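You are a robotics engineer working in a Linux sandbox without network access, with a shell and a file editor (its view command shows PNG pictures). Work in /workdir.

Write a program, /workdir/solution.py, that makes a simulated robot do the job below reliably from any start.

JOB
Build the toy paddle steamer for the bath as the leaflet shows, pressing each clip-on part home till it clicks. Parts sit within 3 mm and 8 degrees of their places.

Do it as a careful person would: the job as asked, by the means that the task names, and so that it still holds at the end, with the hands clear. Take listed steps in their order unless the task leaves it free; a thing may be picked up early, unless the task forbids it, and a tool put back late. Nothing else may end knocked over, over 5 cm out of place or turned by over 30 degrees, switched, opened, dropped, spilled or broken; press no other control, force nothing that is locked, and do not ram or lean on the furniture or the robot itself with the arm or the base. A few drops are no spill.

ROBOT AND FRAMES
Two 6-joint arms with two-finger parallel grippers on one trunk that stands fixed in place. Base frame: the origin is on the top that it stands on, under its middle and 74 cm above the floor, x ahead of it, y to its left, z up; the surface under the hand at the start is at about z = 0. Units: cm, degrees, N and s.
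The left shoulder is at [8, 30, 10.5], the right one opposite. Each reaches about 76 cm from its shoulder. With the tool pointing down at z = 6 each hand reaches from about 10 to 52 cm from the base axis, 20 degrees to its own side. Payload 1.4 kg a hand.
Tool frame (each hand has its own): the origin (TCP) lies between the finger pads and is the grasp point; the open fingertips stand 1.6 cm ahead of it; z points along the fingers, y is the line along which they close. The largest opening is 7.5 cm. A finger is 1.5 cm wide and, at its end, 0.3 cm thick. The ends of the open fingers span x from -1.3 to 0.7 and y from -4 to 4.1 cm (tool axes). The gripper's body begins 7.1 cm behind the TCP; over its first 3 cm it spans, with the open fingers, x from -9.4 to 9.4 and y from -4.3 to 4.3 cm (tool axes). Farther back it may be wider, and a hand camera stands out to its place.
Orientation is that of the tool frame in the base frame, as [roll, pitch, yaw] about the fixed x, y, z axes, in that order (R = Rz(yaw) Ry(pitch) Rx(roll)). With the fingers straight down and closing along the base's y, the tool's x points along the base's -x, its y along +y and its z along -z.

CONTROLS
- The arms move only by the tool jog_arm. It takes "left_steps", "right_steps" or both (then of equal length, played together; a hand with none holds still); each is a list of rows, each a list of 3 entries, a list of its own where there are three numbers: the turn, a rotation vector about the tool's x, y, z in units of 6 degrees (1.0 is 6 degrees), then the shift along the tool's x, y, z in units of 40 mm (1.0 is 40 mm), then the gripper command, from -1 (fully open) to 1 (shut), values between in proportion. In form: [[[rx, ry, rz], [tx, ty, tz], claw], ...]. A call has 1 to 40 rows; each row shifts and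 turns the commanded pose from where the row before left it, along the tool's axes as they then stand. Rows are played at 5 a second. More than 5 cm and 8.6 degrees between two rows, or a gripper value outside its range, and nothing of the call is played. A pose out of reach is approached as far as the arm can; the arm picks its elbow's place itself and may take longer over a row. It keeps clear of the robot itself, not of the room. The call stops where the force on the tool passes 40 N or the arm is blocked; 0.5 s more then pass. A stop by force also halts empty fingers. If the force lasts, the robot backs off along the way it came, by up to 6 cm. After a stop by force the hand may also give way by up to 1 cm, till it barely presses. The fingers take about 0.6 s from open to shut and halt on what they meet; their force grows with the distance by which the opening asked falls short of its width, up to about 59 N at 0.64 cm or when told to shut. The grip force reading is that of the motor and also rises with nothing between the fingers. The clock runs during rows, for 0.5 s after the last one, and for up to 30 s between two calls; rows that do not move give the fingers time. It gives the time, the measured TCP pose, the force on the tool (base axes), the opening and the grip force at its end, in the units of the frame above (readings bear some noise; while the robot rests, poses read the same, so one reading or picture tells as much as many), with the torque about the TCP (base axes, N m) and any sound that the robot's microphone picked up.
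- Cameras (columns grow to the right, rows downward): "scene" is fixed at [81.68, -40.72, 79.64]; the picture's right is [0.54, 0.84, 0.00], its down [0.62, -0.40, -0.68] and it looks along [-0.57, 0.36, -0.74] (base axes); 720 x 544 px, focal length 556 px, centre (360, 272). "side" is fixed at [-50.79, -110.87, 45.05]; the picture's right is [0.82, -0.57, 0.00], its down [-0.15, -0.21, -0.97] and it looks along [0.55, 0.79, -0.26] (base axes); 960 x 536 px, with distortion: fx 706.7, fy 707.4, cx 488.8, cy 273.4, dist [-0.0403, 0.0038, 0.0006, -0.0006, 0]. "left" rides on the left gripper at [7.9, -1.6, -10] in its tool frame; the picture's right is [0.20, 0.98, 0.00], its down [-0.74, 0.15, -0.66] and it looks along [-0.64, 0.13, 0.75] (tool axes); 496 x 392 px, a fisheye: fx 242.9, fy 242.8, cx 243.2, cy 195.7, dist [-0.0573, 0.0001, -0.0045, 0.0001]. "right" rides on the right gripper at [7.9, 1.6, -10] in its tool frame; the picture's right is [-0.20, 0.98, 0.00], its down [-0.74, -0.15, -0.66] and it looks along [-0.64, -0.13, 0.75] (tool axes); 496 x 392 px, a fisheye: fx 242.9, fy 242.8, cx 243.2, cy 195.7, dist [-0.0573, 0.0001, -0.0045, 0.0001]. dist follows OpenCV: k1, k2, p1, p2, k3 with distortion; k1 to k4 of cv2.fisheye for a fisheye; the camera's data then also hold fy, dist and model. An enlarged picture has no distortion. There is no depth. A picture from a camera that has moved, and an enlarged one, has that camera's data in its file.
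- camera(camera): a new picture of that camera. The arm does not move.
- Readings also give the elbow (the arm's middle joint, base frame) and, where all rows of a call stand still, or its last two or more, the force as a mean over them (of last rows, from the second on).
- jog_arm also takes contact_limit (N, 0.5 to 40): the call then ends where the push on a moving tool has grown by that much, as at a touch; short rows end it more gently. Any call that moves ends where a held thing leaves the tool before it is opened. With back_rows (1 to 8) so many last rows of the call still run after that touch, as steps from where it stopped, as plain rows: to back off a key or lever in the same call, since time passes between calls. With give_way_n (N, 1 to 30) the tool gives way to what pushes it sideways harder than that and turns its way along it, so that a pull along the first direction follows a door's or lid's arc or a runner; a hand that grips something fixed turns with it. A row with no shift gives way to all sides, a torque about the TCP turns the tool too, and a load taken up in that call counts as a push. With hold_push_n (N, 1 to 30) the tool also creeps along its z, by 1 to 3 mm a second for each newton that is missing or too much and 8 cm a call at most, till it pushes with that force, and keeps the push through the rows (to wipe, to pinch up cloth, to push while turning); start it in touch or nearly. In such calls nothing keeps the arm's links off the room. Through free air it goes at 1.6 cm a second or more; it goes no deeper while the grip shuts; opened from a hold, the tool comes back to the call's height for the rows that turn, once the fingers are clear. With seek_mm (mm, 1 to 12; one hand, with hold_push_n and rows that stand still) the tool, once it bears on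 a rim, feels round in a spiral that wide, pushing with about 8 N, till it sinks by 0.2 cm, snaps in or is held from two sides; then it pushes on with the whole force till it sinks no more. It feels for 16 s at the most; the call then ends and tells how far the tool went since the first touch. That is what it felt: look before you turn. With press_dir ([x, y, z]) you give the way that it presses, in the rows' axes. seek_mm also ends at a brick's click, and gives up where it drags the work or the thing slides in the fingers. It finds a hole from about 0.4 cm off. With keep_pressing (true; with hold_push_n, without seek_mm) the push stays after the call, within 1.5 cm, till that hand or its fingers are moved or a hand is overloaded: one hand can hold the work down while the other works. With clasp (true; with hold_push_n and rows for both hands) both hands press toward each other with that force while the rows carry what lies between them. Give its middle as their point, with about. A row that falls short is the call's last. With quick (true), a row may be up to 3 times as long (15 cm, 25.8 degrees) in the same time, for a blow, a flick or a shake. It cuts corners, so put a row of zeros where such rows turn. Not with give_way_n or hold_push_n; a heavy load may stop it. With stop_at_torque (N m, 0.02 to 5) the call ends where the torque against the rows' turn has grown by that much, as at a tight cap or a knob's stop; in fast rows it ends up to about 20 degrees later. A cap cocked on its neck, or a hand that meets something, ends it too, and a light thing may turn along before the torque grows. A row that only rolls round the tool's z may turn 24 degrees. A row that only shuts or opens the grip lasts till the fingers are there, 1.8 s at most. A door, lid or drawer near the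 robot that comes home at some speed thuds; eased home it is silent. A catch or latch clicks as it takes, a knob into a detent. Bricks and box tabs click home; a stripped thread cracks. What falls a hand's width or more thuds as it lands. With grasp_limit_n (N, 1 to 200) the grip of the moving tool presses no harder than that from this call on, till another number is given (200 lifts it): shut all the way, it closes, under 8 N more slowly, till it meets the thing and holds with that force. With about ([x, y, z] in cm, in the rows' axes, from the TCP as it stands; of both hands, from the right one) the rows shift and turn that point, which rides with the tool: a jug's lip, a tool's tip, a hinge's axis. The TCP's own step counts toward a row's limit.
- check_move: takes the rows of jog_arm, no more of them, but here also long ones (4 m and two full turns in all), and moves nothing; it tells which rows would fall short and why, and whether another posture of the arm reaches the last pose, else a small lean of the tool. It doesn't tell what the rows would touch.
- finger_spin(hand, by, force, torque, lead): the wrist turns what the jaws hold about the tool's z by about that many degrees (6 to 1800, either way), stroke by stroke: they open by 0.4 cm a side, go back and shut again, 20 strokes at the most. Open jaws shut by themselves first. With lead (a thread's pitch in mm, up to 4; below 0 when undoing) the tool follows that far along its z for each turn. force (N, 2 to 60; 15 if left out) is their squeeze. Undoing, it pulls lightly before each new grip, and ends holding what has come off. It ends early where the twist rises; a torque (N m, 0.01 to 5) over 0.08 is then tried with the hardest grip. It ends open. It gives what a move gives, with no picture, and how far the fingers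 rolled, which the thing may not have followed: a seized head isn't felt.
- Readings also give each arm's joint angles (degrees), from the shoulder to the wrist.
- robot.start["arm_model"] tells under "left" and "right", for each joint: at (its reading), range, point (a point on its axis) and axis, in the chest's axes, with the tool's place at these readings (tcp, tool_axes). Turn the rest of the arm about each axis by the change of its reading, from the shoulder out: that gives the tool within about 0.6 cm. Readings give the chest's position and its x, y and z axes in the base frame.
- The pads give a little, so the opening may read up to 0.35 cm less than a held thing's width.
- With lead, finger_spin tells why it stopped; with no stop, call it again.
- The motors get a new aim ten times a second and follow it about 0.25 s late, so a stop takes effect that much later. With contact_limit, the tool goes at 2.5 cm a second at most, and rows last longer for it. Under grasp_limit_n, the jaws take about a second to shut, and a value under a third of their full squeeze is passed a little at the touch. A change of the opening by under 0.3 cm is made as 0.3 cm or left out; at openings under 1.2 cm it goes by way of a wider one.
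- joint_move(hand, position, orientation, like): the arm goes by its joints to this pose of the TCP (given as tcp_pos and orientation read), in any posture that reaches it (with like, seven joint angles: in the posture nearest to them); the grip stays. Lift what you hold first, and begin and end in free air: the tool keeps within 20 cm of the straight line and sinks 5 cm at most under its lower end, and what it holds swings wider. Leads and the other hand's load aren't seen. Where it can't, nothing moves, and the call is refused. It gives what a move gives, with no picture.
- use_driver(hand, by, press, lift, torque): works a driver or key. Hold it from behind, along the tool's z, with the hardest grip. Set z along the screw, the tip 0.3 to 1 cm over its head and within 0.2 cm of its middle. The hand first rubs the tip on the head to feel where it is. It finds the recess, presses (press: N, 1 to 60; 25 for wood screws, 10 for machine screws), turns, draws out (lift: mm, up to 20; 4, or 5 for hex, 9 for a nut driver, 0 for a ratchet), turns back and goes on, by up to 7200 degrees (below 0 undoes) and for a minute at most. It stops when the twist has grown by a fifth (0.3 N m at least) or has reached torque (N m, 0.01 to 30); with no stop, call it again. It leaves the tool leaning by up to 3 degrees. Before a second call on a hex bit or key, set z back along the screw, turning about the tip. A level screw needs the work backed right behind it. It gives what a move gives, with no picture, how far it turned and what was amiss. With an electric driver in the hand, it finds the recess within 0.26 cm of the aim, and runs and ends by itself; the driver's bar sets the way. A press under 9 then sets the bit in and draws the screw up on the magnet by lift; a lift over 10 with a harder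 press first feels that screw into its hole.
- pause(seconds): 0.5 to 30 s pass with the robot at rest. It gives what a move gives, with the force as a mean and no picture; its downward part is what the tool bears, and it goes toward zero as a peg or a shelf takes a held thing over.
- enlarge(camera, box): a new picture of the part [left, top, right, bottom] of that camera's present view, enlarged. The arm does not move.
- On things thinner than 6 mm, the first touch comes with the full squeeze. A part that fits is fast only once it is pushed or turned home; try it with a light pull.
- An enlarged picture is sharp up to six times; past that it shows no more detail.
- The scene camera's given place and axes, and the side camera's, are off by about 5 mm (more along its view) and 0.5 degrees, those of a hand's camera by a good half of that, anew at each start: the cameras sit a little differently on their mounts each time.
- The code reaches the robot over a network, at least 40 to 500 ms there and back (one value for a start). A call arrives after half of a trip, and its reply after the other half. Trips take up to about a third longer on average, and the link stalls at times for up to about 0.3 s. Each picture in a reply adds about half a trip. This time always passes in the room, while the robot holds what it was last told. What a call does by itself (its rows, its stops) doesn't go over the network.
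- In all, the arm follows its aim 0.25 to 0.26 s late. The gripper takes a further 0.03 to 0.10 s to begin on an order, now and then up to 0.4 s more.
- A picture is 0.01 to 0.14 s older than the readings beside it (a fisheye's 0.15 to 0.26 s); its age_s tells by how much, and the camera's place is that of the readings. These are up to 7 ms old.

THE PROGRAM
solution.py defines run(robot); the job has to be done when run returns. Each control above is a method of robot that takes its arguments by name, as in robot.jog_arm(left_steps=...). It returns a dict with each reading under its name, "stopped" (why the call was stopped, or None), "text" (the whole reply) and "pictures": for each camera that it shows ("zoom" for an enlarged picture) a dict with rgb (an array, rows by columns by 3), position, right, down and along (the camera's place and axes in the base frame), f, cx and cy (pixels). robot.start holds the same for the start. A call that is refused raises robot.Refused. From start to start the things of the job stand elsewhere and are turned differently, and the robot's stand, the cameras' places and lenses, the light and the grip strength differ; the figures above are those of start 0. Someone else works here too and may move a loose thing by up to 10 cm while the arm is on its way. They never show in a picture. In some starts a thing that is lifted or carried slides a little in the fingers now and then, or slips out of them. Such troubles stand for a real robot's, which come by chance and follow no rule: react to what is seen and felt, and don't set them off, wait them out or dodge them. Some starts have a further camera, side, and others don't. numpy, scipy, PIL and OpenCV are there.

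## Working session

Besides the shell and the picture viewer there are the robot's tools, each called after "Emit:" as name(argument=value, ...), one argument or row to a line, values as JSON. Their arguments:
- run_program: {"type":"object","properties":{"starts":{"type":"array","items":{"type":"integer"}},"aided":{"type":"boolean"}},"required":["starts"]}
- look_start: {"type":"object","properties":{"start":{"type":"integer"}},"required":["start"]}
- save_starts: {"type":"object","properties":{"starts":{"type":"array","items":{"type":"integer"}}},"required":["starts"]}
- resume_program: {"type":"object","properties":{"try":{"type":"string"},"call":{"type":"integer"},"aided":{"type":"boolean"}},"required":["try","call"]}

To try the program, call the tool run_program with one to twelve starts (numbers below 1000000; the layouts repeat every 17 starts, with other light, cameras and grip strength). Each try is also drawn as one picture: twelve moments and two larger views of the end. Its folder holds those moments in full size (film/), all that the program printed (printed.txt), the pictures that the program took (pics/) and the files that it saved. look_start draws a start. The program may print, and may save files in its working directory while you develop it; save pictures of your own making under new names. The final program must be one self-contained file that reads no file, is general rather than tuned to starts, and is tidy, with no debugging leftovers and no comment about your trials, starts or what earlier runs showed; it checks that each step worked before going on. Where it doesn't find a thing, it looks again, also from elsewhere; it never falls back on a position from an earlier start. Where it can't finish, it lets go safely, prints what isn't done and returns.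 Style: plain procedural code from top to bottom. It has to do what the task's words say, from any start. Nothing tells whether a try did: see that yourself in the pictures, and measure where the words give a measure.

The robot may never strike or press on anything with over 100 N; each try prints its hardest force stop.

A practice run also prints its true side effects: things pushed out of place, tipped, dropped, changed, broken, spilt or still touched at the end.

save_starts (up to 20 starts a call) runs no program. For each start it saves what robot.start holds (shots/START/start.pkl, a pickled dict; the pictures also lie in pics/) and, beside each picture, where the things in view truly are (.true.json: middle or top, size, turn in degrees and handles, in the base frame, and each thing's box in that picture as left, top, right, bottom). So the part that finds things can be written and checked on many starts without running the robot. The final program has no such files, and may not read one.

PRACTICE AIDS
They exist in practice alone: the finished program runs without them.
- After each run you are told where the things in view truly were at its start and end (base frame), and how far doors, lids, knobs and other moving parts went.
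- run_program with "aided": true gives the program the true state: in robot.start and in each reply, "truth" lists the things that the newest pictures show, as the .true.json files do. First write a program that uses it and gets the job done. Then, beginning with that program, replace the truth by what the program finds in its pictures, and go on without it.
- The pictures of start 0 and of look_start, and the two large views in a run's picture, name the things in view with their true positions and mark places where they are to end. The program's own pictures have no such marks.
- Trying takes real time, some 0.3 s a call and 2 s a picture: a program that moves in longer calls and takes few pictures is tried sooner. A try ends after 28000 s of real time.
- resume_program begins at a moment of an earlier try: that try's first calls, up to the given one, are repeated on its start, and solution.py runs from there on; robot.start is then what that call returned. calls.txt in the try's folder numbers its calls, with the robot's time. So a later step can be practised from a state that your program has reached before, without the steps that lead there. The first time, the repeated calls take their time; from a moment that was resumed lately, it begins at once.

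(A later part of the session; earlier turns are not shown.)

```bash
cd /workdir; cat p/55_survey.py p/60_grasp.py
```

```text
# ---------------------------------------------------------------- finding the loose parts

# The colour by which each part is noticed, and the least area of it in cm2; large parts come first.
MARKS = dict(deck=("tan", 40), shaft=("red", 6), cabin=("white", 12), guard=("yellow", 3), motor=("green", 3),
             funnel=("red", 2), roof=("red", 3), wheelhouse=("teal", 2.5), ring=("orange", 1.2), knob=("yellow", 1),
             flag=("purple", 0.8), barrel=("brown", 0.8), lantern=("black", 1), basket=("black", 1.5),
             mast=("white", 1.5), ballast=("steel", 2))
CHART_SCALE = 5
CHART = np.moveaxis(np.mgrid[-54:54:1 / CHART_SCALE, -41:19:1 / CHART_SCALE, 0.6:1][..., 0], 0, -1)
FAINT, GOOD, SURE = 0.33, 0.5, 0.6


def likely(kind, thorough=False):
    """A test of which turns a resting part may have."""
    def test(R):
        up = R[:, 2]
        if kind == "shaft":
            return np.abs(up[:, 1]) < 0.4
        if thorough or kind in ROUND:
            return np.ones(len(R), bool)
        lying = dict(guard=[1], knob=[1], flag=[1], wheelhouse=[0, 1], ballast=[0]).get(kind, [])
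        return (up[:, 2] > 0.85) | (np.abs(up[:, lying]) > 0.85).any(1)
    return test


@cache
def sides(kind):
    """The planes of a part's convex hull, and their distances from its middle."""
    planes = ConvexHull(SHAPES[kind]["V"]).equations
    return planes[:, :3], -planes[:, 3] - planes[:, :3] @ SHAPES[kind]["middle"]


def middle_of(kind, T):
    return apply(T, SHAPES[kind]["middle"])


def rested(world, view, kind, free, others):
    """The fit of a part that rests on the table or board, flat or leaning, if the picture allows it; else nothing."""
    middle, (normals, distances) = middle_of(kind, free["T"]), sides(kind)
    sight = unit(middle - view["T"][:3, 3])
    normals = normals @ free["T"][:3, :3].T
    flat = turn_between(normals[np.argmin(distances + 99 * (normals[:, 2] > -0.98))], -UP)
    ground = cv2.erode(world["ground"], np.ones((3, 3), np.uint8))
    for R, tilt in [(flat, 0.1)] * int(angle(flat) < 12) + [(np.eye(3), 3)]:
        T = nudge(free["T"], np.r_[rotvec(R), 0, 0, 0], middle)
        for _ in range(3):
            points = apply(T, np.vstack([SHAPES[kind]["V"], skin(kind)[:1500]]))
            gap = (points[:, 2] - ground[cells(CORNER, CELLS, points)]).min()
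            T = shift(*np.clip(gap / -min(sight[2], -0.3), -1.5, 1.5) * sight) @ T
        if abs(gap) < 0.1:
            result = fit([view], [(SHAPES[kind], HERE)], T, spread((tilt, tilt, 8), (0.3, 0.3, 0.004)), 0.2, others)
            note("   rested", kind, tilt, "%.2f free %.2f" % (result["support"], free["support"]), "depth %.2f%%" % (100 * (middle_of(kind, result["T"]) - middle) @ sight / norm(middle - view["T"][:3, 3])))  #DEV
            if result["support"] > free["support"] - 0.1:
                return result
    return None


def outline(view, shape, T):
    """The convex outline of a body in the picture."""
    X = apply(inv(view["T"]) @ T, shape["V"])
    return cv2.convexHull(np.clip(pixels(view, X), -3000, 3000).astype(np.int32)) if X[:, 2].max() > 1 else None


def chart(world, arm, view):
    """The view laid flat on the table, and which of its pixels differ from the top and belong to nothing known."""
    free, places = np.ones(view["size"][::-1], np.uint8), apply(world["boat"], CHART)
    for shape, T in bodies(world) + jaws(arm):
        corners = outline(view, shape, T)
        if corners is not None:
            cv2.fillConvexPoly(free, corners, 0)
    board = edge_points(view, [(SHAPES["board"], world["boat"])], (), 3000)["uv"].astype(int)
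    rim = np.zeros_like(free)
    rim[board[:, 1], board[:, 0]] = 1
    free = cv2.erode(free, np.ones((5, 5), np.uint8)) * (1 - cv2.dilate(rim, np.ones((3, 3), np.uint8)))
    uv = project(view, places)
    inside = in_picture(view, uv) & (norm(places - view["T"][:3, 3]) < 2.3 * view["T"][2, 3])
    low = cv2.dilate(world["ground"], np.ones((7, 7), np.uint8))[cells(CORNER, CELLS, places)] < 1.9
    flat = sample(view["image"], uv)
    top = cv2.medianBlur(np.clip(flat * (0.5, 1, 1) + (0, 128, 128), 0, 255).astype(np.uint8), 61)
    top = (top.astype(np.float32) - np.float32([0, 128, 128])) * np.float32([2, 1, 1])
    apart = rise(norm(flat - top) / (top[..., 0] + 30), 0.16, 0.04)
    return flat, apart, (sample(free, uv) > 0) & inside & low


def shown(view, kind, T, others):
    """The share of a part that is in the picture and not hidden by the others."""
    X = apply(inv(view["T"]) @ T, skin(kind)[:100])
    return (in_picture(view, pixels(view, X)) & (cast(view, others, pixels(view, X))[0] > X[:, 2])).mean()


def identify(world, arm, kinds, point, reach, thorough=False):
    """Takes a closer look at a point. Gives the score, kind and pose of the part that fits best there."""
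    view = hand_view(arm, point, max(SHAPES[kind]["radius"] for kind in kinds) * 1.15 + reach + 0.5)
    others, found = jaws(arm) + bodies(world), [(0, kinds[0], None)]
    for kind in kinds:
        result = search(view, kind, point, reach + 0.35 * SHAPES[kind]["radius"], likely(kind, thorough), others, 1.5)
        if result["points"] > 50 and result["score"] > 0.3:
            resting = rested(world, view, kind, result, others)
            score = result["score"] * (resting["support"] / result["support"] if resting else 0.8)
            T = (resting or result)["T"]
            found.append((score * min(shown(view, kind, T, others) / 0.7, 1), kind, T))
    score, kind, T = max(found, key=lambda f: f[0])  #DEV
    note("identify", point, [(k, "%.2f" % s) for s, k, _ in found[1:]])  #DEV
    if score > FAINT: show("%s_%.2f" % (kind, score), view, [(SHAPES[kind], T)], others)  #DEV
    return max(found, key=lambda f: f[0])


def missing(world, kind=None):
    return [part for part in world["parts"]
            if part["T"] is None and "grip" not in part and kind in (None, part["kind"])]


def blurred(image, cm):
    small = cv2.resize(image.astype(np.float32), None, fx=0.5, fy=0.5, interpolation=cv2.INTER_AREA)
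    return cv2.resize(cv2.GaussianBlur(small, (0, 0), cm * CHART_SCALE / 2), image.shape[::-1])


def scan(world, arm, thorough=False):
    """Looks for the missing parts in all that the hand's camera sees from where it is. Doubtful finds become leads."""
    view, places = hand_view(arm, apply(camera(arm), [0, -4, 30]), 60), apply(world["boat"], CHART)
    locate(world, arm, view, landmarks_of(world), at_height(view, view["size"] * (0.5, 0.3), 1))
    tried = {colour: np.zeros(CHART.shape[:2], bool) for colour, _ in MARKS.values()}
    flat, apart, free = chart(world, arm, view)
    for kind, (colour, least) in MARKS.items():
        radius = SHAPES[kind]["radius"]
        for _ in range(3):
            wanted = {part["kind"] for part in missing(world) if thorough or part["kind"] != "mast"}
            if kind not in wanted:
                break
            like = likeness(flat, colour)
            share = blurred(like * (free & ~tried[colour]) * (1 if kind == "deck" else apart), 0.55 * radius)
            if colour in HUES and kind != "deck":
                share -= np.maximum(blurred(like * free, 1.5 * radius) - 0.15, 0)
            point = places[np.unravel_index(share.argmax(), share.shape)]
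            if share.max() * 2 * np.pi * (0.55 * radius) ** 2 < 0.6 * least:
                break
            kinds = sorted(k for k in wanted if MARKS[k][0] == colour and SHAPES[k]["radius"] <= radius + 0.7)
            points = [point] + [at_height(view, project(view, point), BOARD_TOP + radius)] * (kind == "mast")
            note("candidate", kind, "share %.2f" % share.max())  #DEV
            score, found, T = max((identify(world, arm, kinds, p, 0.8 + 0.15 * radius, thorough) for p in points),
                                  key=lambda f: f[0])
            if score > SURE:
                missing(world, found)[0]["T"] = T
                flat, apart, free = chart(world, arm, view)
            else:
                tried[colour] |= norm(places - point) < min(radius, 2.0)
                if score > FAINT:
                    world["leads"].append((score, found, middle_of(found, T)))


# Postures of the left arm for looking over the table; the right arm's are their mirror images.
LOOKOUTS = np.array([(-45, 8, -8, 80, 0, 0), (-5, 8, -8, 80, 0, 0), (25, -5, 5, 82, 0, 0), (-15, -25, 25, 84, 0, 0),
                     (-65, -25, 25, 84, 0, 0)])
MORE_LOOKOUTS = np.array([(-30, 15, -10, 70, 0, 70), (0, 15, -10, 70, 0, 70), (10, 15, -10, 70, 0, -70),
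                          (-25, 15, -10, 70, 0, -70), (-55, 0, 5, 75, 0, -70), (-85, -15, 20, 84, 0, 0),
                          (40, -25, 25, 84, 0, 0)])
PARK = np.array([80, -25, 30, 65, 0, 0])


def own_side(arm, q):
    return q * np.array([SIDE[arm["hand"]], 1, 1, 1, SIDE[arm["hand"]], SIDE[arm["hand"]]])


def make_way(world, arm):
    """Parks the other arm."""
    for other in world["arms"].values():
        if other is not arm and np.abs(other["aim"] - own_side(other, PARK)).max() > 5:
            travel(world, other, own_side(other, PARK))


def survey(world, arm, lookouts, thorough=False):
    """Looks for the missing parts from one lookout after another."""
    for q in lookouts:
        if missing(world):
            make_way(world, arm)
            travel(world, arm, own_side(arm, q), 0)
            scan(world, arm, thorough)


def view_from_above(world, point, size, choice=0):
    """Takes a hand to where its camera has a clear view of a thing of this size at the point. Gives that arm.

    Each higher choice is a view from another side.
    """
    field, options = room(world), []
    for arm in world["arms"].values():
        turns = [(lean, sway, roll) for lean in (5, 15, 30, 45) for sway in (-25, 0, 25) for roll in range(-100, 101, 50)]
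        q = np.array([gaze(arm, point, far + size, *turn, 20) for turn in turns for far in (20, 25, 30)])
        q = q[(leeway(q) > 3) & (tool(arm, q)[:, 2, 3] > 13)]
        for posture_, gap in zip(q, clearance_at(arm, field, q, 0) if len(q) else ()):
            eye = (tool(arm, posture_) @ mount(arm))[:3, 3]
            line = point + np.linspace(size + 0.5, 14, 15)[:, None] * unit(eye - point)
            if gap > 2:
                price = (0.1 * norm(eye - point) + 3 * abs(unit(eye - point)[2] - 0.8)
                         + 2 * max(1.5 - clearance(field, line, 0), 0))
                options.append([price, unit(eye - point), arm, posture_])
    for _ in range(choice):
        taken = min(options, key=lambda option: option[0])[1]
        for option in options:
            option[0] += 3 * np.exp(-(norm(option[1] - taken) / 0.5) ** 2)
    _, _, arm, q = min(options, key=lambda option: option[0])
    make_way(world, arm)
    travel(world, arm, q, 0)
    locate(world, arm, hand_view(arm, point, 40), landmarks_of(world), point)
    return arm


def follow_leads(world):
    """Takes a close look at each doubtful find, the likeliest first."""
    leads, world["leads"], seen = sorted(world["leads"], key=lambda lead: -lead[0]), [], []
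    for score, kind, point in leads:
        known = [middle_of(part["kind"], part["T"]) for part in world["parts"] if part["T"] is not None]
        near = [p for k, p in seen if k == kind]
        if missing(world, kind) and len(near) < 4 and norm(np.array(known + near) - point).min() > 1.5:
            note("lead", kind, score, point)  #DEV
            seen.append((kind, point))
            kinds = sorted({part["kind"] for part in missing(world) if MARKS[part["kind"]][0] == MARKS[kind][0]
                            and abs(SHAPES[part["kind"]]["radius"] - SHAPES[kind]["radius"]) < 1.5})
            for choice in range(2):
                arm = view_from_above(world, point, SHAPES[kind]["radius"], choice)
                score, found, T = identify(world, arm, kinds, point, 1.2, True)
                if score > GOOD + 0.05 * (choice == 0):
                    missing(world, found)[0]["T"] = T
                if not FAINT < score <= GOOD + 0.05:
                    break


def set_up(robot, world):
    """Learns where the hands, the boat and the parts are. Tells whether the hands and the boat are known."""
    world.update(robot=robot, arms={hand: make_arm(robot, hand) for hand in SIDE}, parts=[], boat=None, leads=[])
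    left, right = world["arms"].values()
    jog(right, [np.array([0, 0, 5, 70, 0, 0]), own_side(right, PARK)])
    jog(left, [np.array([0, 0, 5, 70, 0, 0])])
    if not calibrate(world, left):
        return False
    world["parts"] += [dict(kind=step["kind"], T=None, seated=False, failed={}) for step in LEAFLET]
    survey(world, left, LOOKOUTS)
    make_way(world, right)
    if not calibrate(world, right):
        return False
    world["ground"] = fixed_heights(world)
    world["leads"].append((SURE, "mast", apply(world["boat"], MAST_PEG + SHAPES["mast"]["middle"])))
    survey(world, right, LOOKOUTS)
    follow_leads(world)
    for arm in (right, left):
        survey(world, arm, MORE_LOOKOUTS, True)
        follow_leads(world)
    return True


# ---------------------------------------------------------------- choosing how to take and turn a part

# Where a part may be pinched: the point, the turn about z of the closing line from y, and the width there.
BITES = dict(
    motor=[((0, 0, z), turn, width) for z in (1.6, 2.3) for turn, width in ((0, 2.8), (90, 3.2))],
    ballast=[((0, 0, 1.19), 0, 2.58)],
    shaft=[((0, 0, 0), 90, 1.7)],
    deck=[((0.4, 0, 1.0), 0, 3.93)],
    mast=[((0, 0, 4.5), 0, 1.19), ((0, 0, 7.0), 0, 0.69)],
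    lantern=[((0, 0, 2.6), 0, 1.7), ((0, 0, 1.4), 0, 1.37)],
    barrel=[((0, 0, 1.29), 0, 1.7), ((0, 0, 1.75), 0, 1.7)],
    knob=[((0, 0, 2.15), 0, 0.55), ((0, 0, 2.09), 90, 2.8), ((0, 0, 0.75), 90, 1.2), ((0, 0, 0.75), 0, 1.2)],
    cabin=[((x, 0, 1.9), 0, 4.9) for x in (-1.5, 0, 1.5)],
    guard=[((0, 0, 1.1), 0, 2.3), ((0, 0, 2.6), 90, 0.88), ((0, 0, 2.6), 0, 0.88)],
    wheelhouse=[((0, 0, 1.3), 0, 3.38), ((0, 0, 1.3), 90, 2.58)],
    funnel=[((0, 0, 2.3), 0, 2.05), ((0, 0, 3.4), 0, 2.09)],
    ring=[((0, 0, 0.39), 0, 2.59)],
    roof=[((0, 0, 0.42), 0, 3.58)],
    basket=[((0, 0, 0.9), 0, 2.28)],
    flag=[((0, 0, 1.1), turn, 1.39) for turn in (0, 30, -30, 45, -45, 60, -60)])

# Points of the finger's pad in the tool's x and z, and how far each lies from the pad's edge.
PADS = ((0, 0.65, 0.62), (0, 1.0, 0.33), (0.28, 1.0, 0.33), (-0.55, 1.0, 0.33), (0.42, 1.14, 0.19), (-0.05, 1.14, 0.19),
        (-0.62, 1.14, 0.19))
ROOM_TO_TAKE, ROOM_TO_LEAVE = 1.0, 0.6
HOVER, RUN_UP = 0.35, 1.2


@cache
def grasps(kind):
    """The tool's poses in the part's frame, the width that each holds, and a price for being less sure."""
    found = []
    for point, turn, width in BITES[kind]:
        for half in (0,) if kind in ROUND else (0, 180):
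            for a in range(0, 360, 10):
                R = rz(turn + half) @ ry(a)
                found += [(pose(R, point - R @ (x, 0, z)), width, 0.22 / inset + 0.15 / width) for x, z, inset in PADS]
    return tuple(np.array(column) for column in zip(*found))


@cache
def twins(kind):
    """The moves of a part in its own frame that make no difference to it."""
    turns = SYMMETRIES[kind]
    if kind in ROUND:
        turns = [R @ rz(a) for R in turns for a in range(0, 360, 15)]
    middle = SHAPES[kind]["middle"] * (0, 0, 1)
    return np.array([pose(R, middle - R @ middle) for R in turns])


def levelled(kind, T):
    """T, with a part that spins freely spun so that a line to close along is level."""
    if kind == "shaft":
        return T @ pose(ry(np.degrees(np.arctan2(T[2, 0], T[2, 2]))))
    if kind in ROUND:
        return T @ pose(rz(np.degrees(np.arctan2(T[2, 1], T[2, 0]))))
    return T


def grip_prices(world, field, kind, poses, lift, spare, pressed=False):
    """For poses of a part that differ only in place and heading: the price of each grasp with each hand.

    The hand has to reach the part there and lift cm higher, and be clear with its fingers spare cm wider than the part.
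    Gives the prices and the twins that they hold for, both by pose, hand and grasp.
    """
    G, width, price = grasps(kind)
    T = (poses[0] @ twins(kind))[:, None] @ G
    twin, g = np.nonzero((T[..., 2, 2] < (0.1 if pressed else -0.25)) & (np.abs(T[..., 2, 1]) < 0.55))
    T = T[twin, g]
    floor = apply(poses[0], SHAPES[kind]["V"])[:, 2].min()
    own = hand_clearance(own_field(kind, poses[0], -99 if len(poses) == 1 else floor), T, width[g] + ROOM_TO_TAKE)
    twin, g, T, own = (a[own > 0.03] for a in (twin, g, T, own))
    base = price[g] + (T[:, 2, 1] / 0.35) ** 2 + 0.02 / own + 0.4 * (1 + T[:, 2, 2])
    prices, best = np.full((len(poses), 2, len(G)), np.inf), np.zeros((len(poses), 2, len(G)), int)
    for s, P in enumerate(poses):
        tools = P @ inv(poses[0]) @ T
        for h, arm in enumerate(world["arms"].values()):
            q = posture(arm, tools)
            k = np.flatnonzero(leeway(q) > 1)
            free = np.minimum(leeway(q[k]), leeway(posture(arm, shift(0, 0, lift) @ tools[k])))
            k, free = k[free > 1], free[free > 1]
            gap = hand_clearance(field, tools[k], width[g[k]] + spare, HAND[:16])
            k, free = k[gap > 0.04], free[gap > 0.04]
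            gap = np.minimum(hand_clearance(field, tools[k], width[g[k]] + spare),
                             arm_clearance(field, frames_of(arm, q[k])))
            k, free, gap = k[gap > 0.04], free[gap > 0.04], gap[gap > 0.04]
            total = base[k] + 0.06 / gap + 2.5 / (free + 2) + 0.004 * np.maximum(norm(P[:2, 3] - arm["shoulder"][:2, 3]) - 40, 0) ** 2
            if pressed:
                total += (jacobian(arm, np.tile(P[:3, 3], (len(k), 1)), q[k])[:, 2, 3:] ** 2).sum(1) / 120
            order = np.argsort(-total)
            prices[s, h, g[k[order]]], best[s, h, g[k[order]]] = total[order], twin[k[order]]
    return prices, best


@cache
def rests(kind):
    """The ways in which a part can stand or lie on a flat top at z = 0: upright first."""
    V, middle = SHAPES[kind]["V"], SHAPES[kind]["middle"] * (0, 0, 1)
    sides = [(-1, 0, 0)] if kind in ROUND or kind == "ballast" else [(0, -1, 0), (0, 1, 0)]
    if kind in ("shaft", "deck", "ring"):
        sides = []
    planes, turns = ConvexHull(V).equations, [np.eye(3)]
    for side in sides[:1 if len(SYMMETRIES[kind]) > 1 else 2]:
        near = planes[planes[:, :3] @ side > (0.99 if kind in ROUND else 0.9)]
        down = near[np.argmax(near[:, :3] @ middle + near[:, 3]), :3] if kind not in ROUND else side
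        turns.append(turn_between(down, -UP))
    return [levelled(kind, pose(R, -np.r_[(R @ middle)[:2], (V @ R[2]).min()])) for R in turns]


def free_spots(world, field, kind, number=9):
    """Flat, empty places on the board or the table where a part can be set down, spread well apart."""
    ring = RINGS[min(np.searchsorted(RINGS * CELL, SHAPES[kind]["radius"] + 1.2), len(RINGS) - 1)]
    high = field["layers"][..., list(RINGS).index(ring)]
    low = cv2.erode(world["ground"], np.ones((2 * ring + 1, 2 * ring + 1), np.uint8))
    tall = cv2.distanceTransform((field["layers"][..., 0] < 1.8).astype(np.uint8), cv2.DIST_L2, 3) * CELL
    i, j = (5 * a for a in np.nonzero(((high - low < 0.02) & (high < 1))[::5, ::5]))
    spots = np.c_[CORNER + CELL * (np.c_[i, j] + 0.5), high[i, j]]
    reach = np.array([norm(spots[:, :2] - arm["shoulder"][:2, 3]) for arm in world["arms"].values()]).min(0)
    worth = np.minimum(tall[i, j], 7) - 0.25 * np.abs(reach - 34) + 2 * spots[:, 2]
    worth[(spots[:, 0] < 12) | (spots[:, 0] > 52) | (np.abs(spots[:, 1]) > 42)] = -99
    worth[tall[i, j] < SHAPES[kind]["radius"] + 1] = -99
    chosen = []
    while len(chosen) < number and len(worth) and worth.max() > -50:
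        chosen.append(spots[worth.argmax()])
        worth[norm(spots - chosen[-1]) < 8] = -99
    return chosen


def plan_move(world, part, step):
    """The first move of the cheapest way to get a part to its seat, by way of setting it down where that helps.

    Gives the arm, the grasp, the part's pose when taken and when let go, and whether that is its seat; or nothing.
    """
    kind, field = part["kind"], room(world, part)
    states = [levelled(kind, part["T"]), seat_of(world, step)]
    tables = [grip_prices(world, field, kind, states[:1], 2.0, ROOM_TO_TAKE),
              grip_prices(world, field, kind, states[1:], step["entry"] + HOVER + RUN_UP, ROOM_TO_LEAVE, True)]
    take, seat = (table[0][0] + part["failed"].get(k, 0) for k, table in enumerate(tables))
    onward, via = seat, np.ones(seat.shape, int)
    for rest in rests(kind):
        if (take + onward).min() < (4.5 if len(states) == 2 else 9):
            break
        headings = [0] if kind in ROUND and rest[2, 2] > 0.9 else range(0, 360 // min(len(SYMMETRIES[kind]), 2), 30)
        if rest[2, 2] < 0.9:
            headings = range(0, 360, 30)
        poses = [pose(rz(a), spot) @ rest for spot in free_spots(world, field, kind) for a in headings]
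        if len(poses) > 1:
            states += poses
            tables.append(grip_prices(world, field, kind, poses, 2.0, ROOM_TO_TAKE))
            prices = np.concatenate([table[0] for table in tables[2:]])
            for _ in range(3):
                totals = prices + 1.0 + (prices + onward).min((1, 2), keepdims=True)
                via = np.where(totals.min(0) < onward, 2 + totals.argmin(0), via)
                onward = np.minimum(onward, totals.min(0))
    h, g = np.unravel_index((take + onward).argmin(), take.shape)
    if not np.isfinite((take + onward)[h, g]):
        return None
    best, s = np.concatenate([table[1] for table in tables]), via[h, g]
    note("plan", kind, "take %.2f (best %.2f) onward %.2f (seat best %.2f)" % (take[h, g], take.min(), onward[h, g], seat.min()), "h", h, "g", g, "state", s, len(states), states[s][:3, 3], states[s][2, 2])  #DEV
    return dict(arm=list(world["arms"].values())[h], choice=(h, g), grasp=grasps(kind)[0][g], width=grasps(kind)[1][g],
                start=states[0] @ twins(kind)[best[0, h, g]], end=states[s] @ twins(kind)[best[s, h, g]], seat=s == 1,
                price=(take + onward)[h, g])


def seat_of(world, step):
    """The pose in which the step's part is home."""
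    return world["parts"][0]["T"] @ shift(*step["seat"])
```

```bash
cd /workdir; cat p/65_hold.py p/85_dev.py p/90_run.py x/e3.py; cat dev.py rep.py cmp.py pics.py build.py
```

```text
# ---------------------------------------------------------------- taking a part and setting it down

# The joints' stiffness in N cm for each radian, and turns that take up the play of those that a descent leaves alone.
STIFFNESS = np.array([35000, 35000, 38000, 1000, 1000, 1000])
PLAY = np.array([0.7, 0, 0, 0, -1.3, 1.3])


def come_down(arm, goal, opening=None):
    """Brings the tool down onto a pose nearby with the play of each joint taken up the same way every time."""
    q = posture(arm, goal) + arm["lag"]
    high = raised(arm, q, RUN_UP)
    arrived = jog(arm, [high + PLAY, high + PLAY, high, (high + q) / 2, q], opening, cm=1.5, degrees=4, rest=0)
    arm["lag"] += (arm["aim"] - arm["q"] - arm["lag"]) * (0.7 if arm["lag"].any() else 1)
    return arrived


def rise_by(arm, height):
    """Lifts the tool straight up."""
    steps = int(np.ceil(height / 1.5))
    return jog(arm, [raised(arm, arm["aim"], height * (k + 1) / steps) for k in range(steps)], cm=1.5, rest=0)


def refit(view, kind, T, prior, reach, others):
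    """Fits a part that is expected at T; looks further afield if it is not there. Gives the fit, or nothing."""
    shape, point = SHAPES[kind], middle_of(kind, T)
    start = shift(*slide(view, [(shape, T)], others, reach)) @ T
    results = [fit([view], [(shape, HERE)], S, prior, r, others, mean=T) for S, r in ((T, 0.5 * reach), (start, 0.2))]
    result = max(results, key=lambda r: r["support"])
    if result["support"] < 0.6:
        found = search(view, kind, point, 2 * reach, lambda R: np.ones(len(R), bool), others, 0.7)
        if found["score"] > GOOD and found["support"] > result["support"] + 0.05:
            result = found
    if result["points"] > 30:
        result = fit([view], [(shape, HERE)], result["T"], prior * 0.5, 0.06, others, count=500, rounds=2)
        result["T"] = nearest_twin(kind, result["T"], T)
    note("refit", kind, "support %.2f n %d" % (result["support"], result["points"]),  #DEV
         np.degrees(difference(result["T"], T, shape["middle"])[:3]), difference(result["T"], T, shape["middle"])[3:])  #DEV
    show("refit_" + kind, view, [(shape, result["T"])], others)  #DEV
    return result if result["support"] > 0.5 and result["points"] > 30 else None


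def look_at(world, arm, part, reach):
    """Renews the pose of a loose part from where the hand is. Tells whether it was seen."""
    kind, others = part["kind"], jaws(arm) + bodies(world, part)
    view = hand_view(arm, middle_of(kind, part["T"]), SHAPES[kind]["radius"] + 2 * reach + 0.5)
    free = refit(view, kind, part["T"], spread(5, (reach, reach, 0.3)), reach, others)
    if free:
        part["T"] = (rested(world, view, kind, free, others) or free)["T"]
        deeper = middle_of(kind, free["T"]) - middle_of(kind, part["T"])
        part["T"] = shift(*deeper * 0.5 * np.exp(-(norm(deeper) / 0.4) ** 2)) @ part["T"]
    return bool(free)


def look_in_hand(world, arm, known=False):
    """Renews the pose of the held part in the hand, if it isn't known or has slid. Tells whether it was seen there."""
    part, T = arm["held"], tool(arm)
    kind, axes, expected = part["kind"], np.kron(np.eye(2), T[:3, :3]), T @ part["grip"]
    view, others = hand_view(arm, middle_of(kind, expected), SHAPES[kind]["radius"] + 1.2), jaws(arm)[:3] + bodies(world)
    result = refit(view, kind, expected, axes @ spread((2, 6, 2), (0.25, 0.1, 0.25)) @ axes.T, 0.4, others)
    if result and known:
        same = fit([view], [(SHAPES[kind], HERE)], expected, spread(0.02, 0.002), 0.03, others, count=500, rounds=1)
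        note("   same %.2f" % same["support"])  #DEV
        if same["support"] > result["support"] - 0.06:
            return True
    if result:
        part["grip"] = inv(T) @ result["T"]
    return bool(result)


def take(world, part, move):
    """Picks a part up as planned. Tells whether it is in the hand; if not, its pose is renewed or forgotten."""
    arm, kind, width = move["arm"], part["kind"], move["width"]
    planned, goal = part["T"], move["start"] @ move["grasp"]
    over = np.clip(apply(planned, SHAPES[kind]["V"])[:, 2].max() - apply(goal, HAND[:8, :3])[:, 2].min(), 0.8, 4) + 0.4
    make_way(world, arm)
    travel(world, arm, raised(arm, posture(arm, goal), over + 2.0), width + 2.5)
    point, arm["lag"] = middle_of(kind, planned), np.zeros(6)
    locate(world, arm, hand_view(arm, point, 40), landmarks_of(world), point)
    for k in range(4):
        if not look_at(world, arm, part, 0.3 if k else 0.8):
            part["T"] = None
            return False
        if not alike(kind, part["T"], planned, 0.7, 8):
            return False
        goal = nearest_twin(kind, part["T"], move["start"]) @ move["grasp"]
        above = tool(arm, raised(arm, posture(arm, goal), over))
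        note("   off", difference(tool(arm), above, np.zeros(3))[3:])  #DEV
        if k and norm(difference(tool(arm), above, np.zeros(3))[3:5]) < 0.15 or k == 3:
            break
        come_down(arm, above, width + ROOM_TO_TAKE)
    jog(arm, [raised(arm, posture(arm, goal), h) + arm["lag"] for h in np.linspace(over, 0, 4)[1:]], cm=0.7, rest=0)
    note("at grasp", difference(tool(arm), goal, np.zeros(3))[3:], arm["force"])  #DEV
    before = inv(tool(arm)) @ goal @ inv(move["grasp"])
    jog(arm, [], width - 0.25, rest=2)
    jog(arm, [], 0, rest=2)
    note("closed", "gap %.2f width %.2f" % (arm["gap"], width), arm["reply"][arm["hand"] + "_gripper_force"], arm["force"])  #DEV
    part["grip"] = shift(0, -(before @ move["grasp"])[1, 3], 0) @ before
    part["T"], arm["held"] = None, part
    rise_by(arm, 2.5)
    if abs(arm["gap"] - width) < 0.6 and look_in_hand(world, arm):
        note("grip off plan", np.degrees(difference(part["grip"], inv(move["grasp"]), SHAPES[kind]["middle"])[:3]), difference(part["grip"], inv(move["grasp"]), SHAPES[kind]["middle"])[3:])  #DEV
        return True
    jog(arm, [posture(arm, shift(0, 0, 0.2) @ goal)], cm=0.7)
    let_go(world, arm)
    return False


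def let_go(world, arm):
    """Opens the fingers and lifts them off the part."""
    part = arm["held"]
    part["T"], arm["held"] = tool(arm) @ part.pop("grip"), None
    jog(arm, [], arm["gap"] + 0.2 + ROOM_TO_LEAVE, rest=3)
    top = apply(part["T"], SHAPES[part["kind"]]["V"])[:, 2].max()
    rise_by(arm, np.clip(top - apply(tool(arm), HAND[:8, :3])[:, 2].min(), 0.5, 4) + 1.2)


def holding(arm, end, height=0):
    """The tool's pose at which the held part is this high above the pose end."""
    return shift(0, 0, height) @ end @ inv(arm["held"]["grip"])


def held_off(arm, end):
    """The turn and the shift by which the held part lies off the pose end."""
    return difference(tool(arm) @ arm["held"]["grip"], end, np.zeros(3))


def suited(arm, end, planned):
    """The pose end, spun if the held part spins freely so that the tool is turned most like the planned pose."""
    kind = arm["held"]["kind"]
    if kind in ROUND or kind == "shaft":
        axis = 1 if kind == "shaft" else 2
        spins = [end @ pose(rot(np.radians(a) * np.eye(3)[axis])) for a in range(-60, 61)]
        return min(spins, key=lambda T: angle(holding(arm, T)[:3, :3] @ planned[:3, :3].T))
    return end


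def bear(arm, end, height, force=0):
    """Commands the held part to this height above the pose end, and beyond it so far that it bears down with a force."""
    q = posture(arm, holding(arm, end, height))
    give = np.degrees(jacobian(arm, end[:3, 3] + height * UP, q).T @ (-force * UP) / STIFFNESS)
    return jog(arm, [np.clip(q + arm["lag"] + give, LOWEST - 1, HIGHEST + 1)], cm=0.3, degrees=1.5, rest=0)


def set_down(world, move):
    """Sets the held part down on a free spot."""
    arm, planned = move["arm"], move["end"] @ move["grasp"]
    end, arm["lag"] = suited(arm, move["end"], planned), np.zeros(6)
    travel(world, arm, raised(arm, posture(arm, holding(arm, end)), 2.5))
    locate(world, arm, hand_view(arm, end[:3, 3], 40), landmarks_of(world), end[:3, 3])
    look_in_hand(world, arm, True)
    end = suited(arm, move["end"], planned)
    come_down(arm, holding(arm, end, 0.6))
    rest = arm["force"][2]
    for height in np.arange(0.3, -0.9, -0.15):
        bear(arm, end, height)
        note("   down %.2f" % height, held_off(arm, end)[3:], arm["force"])  #DEV
        if arm["force"][2] > rest + 3:
            break
    let_go(world, arm)


def boat_marks(world):
    return [(SHAPES[p["kind"]], p["T"]) for p in world["parts"] if p["seated"]]


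def fit_on(world, move, step):
    """Puts the held part on its seat."""
    arm, entry = move["arm"], step["entry"]
    part, planned, arm["lag"] = arm["held"], move["end"] @ move["grasp"], np.zeros(6)
    end = suited(arm, move["end"], planned)
    travel(world, arm, raised(arm, posture(arm, holding(arm, end)), entry + HOVER + RUN_UP + 0.5))
    point, radius = end[:3, 3] + entry * UP, max(8, SHAPES[part["kind"]]["radius"] + 4)
    marks = landmarks_of(world) if part["kind"] == "deck" else boat_marks(world)
    locate(world, arm, hand_view(arm, point, 20), marks, point)
    look_in_hand(world, arm, True)
    end = suited(arm, move["end"], planned)
    for k in range(6):
        come_down(arm, holding(arm, end, entry + HOVER + (0.4 if k == 0 else 0)))
        locate(world, arm, hand_view(arm, point, radius), marks, point)
        off = held_off(arm, end)
        note("   align", np.degrees(off[:3]), off[3:] - (entry + HOVER) * UP, arm["force"], arm["lag"])  #DEV
        if k and norm(off[3:5]) + 0.5 * SHAPES[part["kind"]]["radius"] * abs(off[2]) < 0.06 + 0.01 * k:
            break
    note("tool", tool(arm)[:3, 2], "q", arm["q"])  #DEV
    rest, height, force, T = arm["force"][2], entry + HOVER, 0, HERE
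    for k in range(40):
        bearing = arm["force"][2] - rest
        if bearing > 28 or height < -0.8 and force == 0 or force > 34:
            break
        if bearing < 3 and force == 0:
            height -= 0.2
        else:
            force = max(min(force + 4, bearing + 8), 0)
            height = max(seen[2], -0.2)
        if not bear(arm, end, height, force): note(arm["reply"]["text"]); break
        view = hand_view(arm, point, radius)
        for reach in (0.6, 0.1): r = fit([view], marks, T, spread(1.5, 0.7), reach, jaws(arm), point, HERE, 700, 2); T = r["T"]
        true = inv(T) @ tool(arm)
        seen = difference(true @ part["grip"], end, np.zeros(3))
        note("   cmd %.2f %2.0f" % (height, force), "read", held_off(arm, end)[3:], "seen", np.degrees(seen[:3]), seen[3:], "%.2f" % r["support"], "F", arm["force"], "lag", arm["aim"] - arm["q"], "flex", arm["q"] - posture(arm, true), [(k_, v) for k_, v in arm["reply"].items() if "sound" in k_ or "mic" in k_ or "hear" in k_])
        DEV.setdefault("flex", []).append((part["kind"], arm["hand"], force, arm["aim"], arm["q"], arm["lag"].copy(), posture(arm, true), arm["force"], r["support"], seen))
        seen = seen[3:]
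        if "click" in arm["reply"]["text"]: note("   TEXT", arm["reply"]["text"][-200:], list(arm["reply"])); break
    pickle.dump(DEV["flex"], open("flex.pkl", "wb"))
    bear(arm, end, seen[2])
    locate(world, arm, hand_view(arm, point, radius), marks, point)  #DEV
    look_in_hand(world, arm, True)  #DEV
    d = held_off(arm, end)  #DEV
    note("SEATED?", part["kind"], np.degrees(d[:3]), d[3:], "sight", unit(end[:3, 3] - camera(arm)[:3, 3]))  #DEV
    let_go(world, arm)
    locate(world, arm, hand_view(arm, point, radius), marks, point)  #DEV
    view = hand_view(arm, middle_of(part["kind"], end), SHAPES[part["kind"]]["radius"] + 1.5)  #DEV
    refit(view, part["kind"], end, spread(4, 0.3), 0.4, jaws(arm) + bodies(world, part))  #DEV
    part["T"], part["seated"] = end, True
    return d[5] < 0.25


import time, pickle, json, sys
np.set_printoptions(precision=2, suppress=True, linewidth=200)
DEV = dict(n=0, world=None, t0=time.time(), show=True)


def note(*a):
    w = DEV["world"]
    t = max(arm["reply"]["time_s"] for arm in w["arms"].values()) if w else 0
    with open("log.txt", "a") as f:
        print("%6.1f #%d c%.0f" % (t, DEV.get("call", 0), time.process_time()), *["%.2f" % x if isinstance(x, float) else x for x in a], file=f)


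def show(tag, view, bodies, others=()):
    if not DEV["show"]:
        return
    im = np.clip(view["image"] @ np.linalg.inv(OPPONENT).T, 0, 255).astype(np.uint8)
    if len(bodies):
        p = edge_points(view, bodies, others, 400)
        if len(p["uv"]):
            w, s = edge_peaks(view, p, 3)
            for uv, ok in zip(p["uv"] + .5, (s * np.exp(-.5 * (w / .8) ** 2)).sum(1) > .1):
                cv2.rectangle(im, (int(uv[0]), int(uv[1])), (int(uv[0]) + 1, int(uv[1]) + 1), (0, 255, 0) if ok else (255, 0, 255), -1)
    DEV["n"] += 1
    os.makedirs("d", exist_ok=True)
    cv2.imwrite("d/%03d_%s.jpg" % (DEV["n"], tag), im[:, :, ::-1], [cv2.IMWRITE_JPEG_QUALITY, 85])
    note("   pic", DEV["n"], tag)


def save(world, name="world.pkl"):
    robot = world["robot"]
    for a in list(world["arms"].values()) + [world]: a["robot"] = None
    pickle.dump(world, open(name, "wb"))
    for a in list(world["arms"].values()) + [world]: a["robot"] = robot


class Spy:
    """Logs what is unusual in the replies and keeps the truth."""
    KNOWN = ("tcp_pos", "orientation", "wrist_", "finger_gap", "gripper_force", "joint", "elbow", "chest", "time_s", "of its own")

    def __init__(self, robot):
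        self.robot, self.start, self.Refused, self.n = robot, robot.start, robot.Refused, 0

    def __getattr__(self, name):
        def call(**k):
            r = getattr(self.robot, name)(**k)
            self.n += 1; DEV["call"] = self.n
            if "truth" in r: DEV["truth"] = r["truth"]
            odd = [l[:200] for l in r["text"].splitlines() if l.strip() and not any(x in l for x in self.KNOWN) and not l.startswith(("truth", "picture"))]
            keys = [x for x in r if x not in ("stopped", "text", "pictures", "truth") and not any(y in x for y in self.KNOWN)]
            if odd or keys or r["stopped"]: note("ODD", name, self.n, odd, keys, r["stopped"])
            return r
        return call
# ---------------------------------------------------------------- the job

def do_step(world, step):
    for _ in range(6):
        parts = [p for p in world["parts"] if p["kind"] == step["kind"] and not p["seated"]]
        if all(p["T"] is None for p in parts):
            for arm in world["arms"].values():
                survey(world, arm, LOOKOUTS, True)
        moves = [(plan_move(world, p, step), p) for p in parts if p["T"] is not None]
        moves = [m for m in moves if m[0]]
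        if not moves:
            return False
        move, part = min(moves, key=lambda m: m[0]["price"])
        if take(world, part, move):
            if move["seat"]:
                return fit_on(world, move, step)
            set_down(world, move)
    return False


def run(robot):
    world = {}
    DEV["world"] = world; world["arms"] = {"left": dict(reply=robot.start)}  #DEV
    if not set_up(robot, world):
        return
    for step in LEAFLET[:9]:
        note("STEP", step)  #DEV
        ok = do_step(world, step)
        note("RESULT", step["kind"], ok)  #DEV
        save(world)  #DEV
def run(robot):
    world = DEV["world"] = dict(arms={"left": dict(reply=robot.start)})
    ok = set_up(robot, world)
    note("done", ok, [p["kind"] for p in missing(world)])
    print("missing", [p["kind"] for p in missing(world)])
    for a in world["arms"].values(): a["robot"] = None
    world["robot"] = None
    pickle.dump(world, open("world.pkl", "wb"))
# dev loader: from dev import *
import sys,glob,pickle,json,time,re,os
sys.path.insert(0,'/workdir/src')
for _f in sorted(glob.glob('/workdir/p/[0-9]*.py')): exec(compile(open(_f).read(),_f,'exec'))
from util import load,mosaic,crop,sheet,ortho,proj,back
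def note(*a):
    if DEV.get('verbose'): print(*a)
DEV['show']=False
def draw(view,bodies,others=(),rgb=None,k=1,count=1500):
    im=np.clip(view['image']@np.linalg.inv(OPPONENT).T,0,255).astype(np.uint8) if rgb is None else rgb.copy()
    im=cv2.resize(im,None,fx=k,fy=k,interpolation=cv2.INTER_CUBIC)
    p=edge_points(view,bodies,others,count)
    if len(p['uv']):
        w,s=edge_peaks(view,p,3);g=(s*np.exp(-.5*(w/.8)**2)).sum(1)>.1
        for uv,ok in zip((p['uv']+.5)*k,g): cv2.rectangle(im,(int(uv[0]),int(uv[1])),(int(uv[0])+(k>1),int(uv[1])+(k>1)),(0,255,0) if ok else (255,0,255),-1)
    return im
def label(im,t):
    im=np.ascontiguousarray(im);cv2.putText(im,t,(3,14),0,.45,(0,0,0),3);cv2.putText(im,t,(3,14),0,.45,(255,255,0),1);return im
def logs(ss=(0,1,4,7,10,12)): return {s:pickle.load(open(f'/workdir/runs/007_start{s}/log.pkl','rb')) for s in ss}
import re
def setfn(text,file='/workdir/p/20_shapes.py'):
    s=open(file).read()
    for t in re.split(r'\n\n\n(?=def )',text.strip('\n')):
        fn=re.match(r'def (\w+)\(',t).group(1);m=re.search(r'^def '+fn+r'\(',s,re.M)
        if m is None: s=s.rstrip('\n')+'\n\n\n'+t+'\n\n\n';continue
        a=m.start();b=s.find('\n\n\n',a);b=len(s.rstrip('\n')) if b<0 else b
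        s=s[:a]+t+s[b:]
    open(file,'w').write(s.rstrip('\n')+'\n\n\n')
def sub(file,a,b,n=1):
    file='/workdir/'+file;s=open(file).read();assert s.count(a)>=1,('missing',a);assert n==0 or s.count(a)==n,(s.count(a),a);open(file,'w').write(s.replace(a,b))
# cmp.py run_dir ... : compare world.pkl with truth
from dev import *
NAMES={'ballast weight':'ballast','clockwork motor':'motor','paddle shaft':'shaft','boat deck':'deck','life ring':'ring','cargo barrel':'barrel','lookout basket':'basket','winding knob':'knob','boat cabin':'cabin','paddle guard':'guard','boat funnel':'funnel','wheelhouse':'wheelhouse','wheelhouse roof':'roof'}
def truth(s):
    t={}
    for f in glob.glob(f'/workdir/shots/{s%17}/pics/*.true.json'):
        for th in json.load(open(f))['things']: t[(th['name'],tuple(th['centre']))]=th
    return list(t.values())
if __name__=='__main__':
  for d in sys.argv[1:]:
    w=pickle.load(open(d+'/world.pkl','rb'));s=int(d.split('start')[1].strip('/'))
    print(d,'boat',w['boat'][:3,3],np.degrees(np.arctan2(w['boat'][1,0],w['boat'][0,0])))
    tr=truth(s)
    for p in w['parts'][1:]:
        if p['T'] is None: print('  ',p['kind'],'MISSING');continue
        c=apply(p['T'],SHAPES[p['kind']]['middle']);ts=[t for t in tr if NAMES.get(t['name'])==p['kind']]
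        t=min(ts,key=lambda t:norm(c-t['centre'])) if ts else None
        print('   %-10s'%p['kind'],c,'tilt %3.0f'%np.degrees(np.arccos(p['T'][2,2])),*(('off',c-t['centre'],'tilt',t.get('tilt')) if t else ()))
# pics.py RUN n1 n2 ... [-c cols] [-s size]: sheet of debug pictures -> v/s.jpg
import sys,glob,cv2,numpy as np
a=sys.argv[1:];cols=4;size=400
if '-c' in a: i=a.index('-c');cols=int(a[i+1]);del a[i:i+2]
if '-s' in a: i=a.index('-s');size=int(a[i+1]);del a[i:i+2]
ims=[];run=None
for x in a:
    if '_' in x: run=glob.glob('/workdir/runs/*'+x)[-1];continue
    for n in (range(int(x.split('-')[0]),int(x.split('-')[1])+1) if '-' in x else [int(x)]):
        for f in glob.glob(run+'/d/%03d_*.jpg'%n):
            im=cv2.resize(cv2.imread(f),(size,size),interpolation=cv2.INTER_AREA);t=f.split('/')[-1][:-4]
            cv2.putText(im,t,(3,14),0,.45,(0,0,0),3);cv2.putText(im,t,(3,14),0,.45,(0,255,255),1);ims.append(im)
while len(ims)%cols and len(ims)>cols: ims.append(0*ims[0])
cv2.imwrite('/workdir/v/s.jpg',np.vstack([np.hstack(ims[i:i+cols]) for i in range(0,len(ims),cols)]),[1,88])
import sys,glob,re
# build.py dev [main file] | final
dev=sys.argv[1]=='dev';out=''
files=[f for f in sorted(glob.glob('/workdir/p/[0-8]*.py')) if dev or 'dev' not in f]+[sys.argv[2] if len(sys.argv)>2 else '/workdir/p/90_run.py']
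for f in files:
    s=open(f).read().rstrip('\n')+'\n\n\n'
    if not dev: s=''.join(l for l in s.splitlines(True) if '#DEV' not in l)
    out+=s
if dev: out+='''_run = run


def run(robot):
    import traceback
    try:
        _run(Spy(robot))
    except Exception:
        note(traceback.format_exc());print("CRASH", traceback.format_exc().splitlines()[-1])
'''
out=out.rstrip('\n')+'\n';compile(out,'solution.py','exec');open('/workdir/solution.py','w').write(out);print(len(out.splitlines()),'lines')
exec(open('/workdir/lint.py').read())
```

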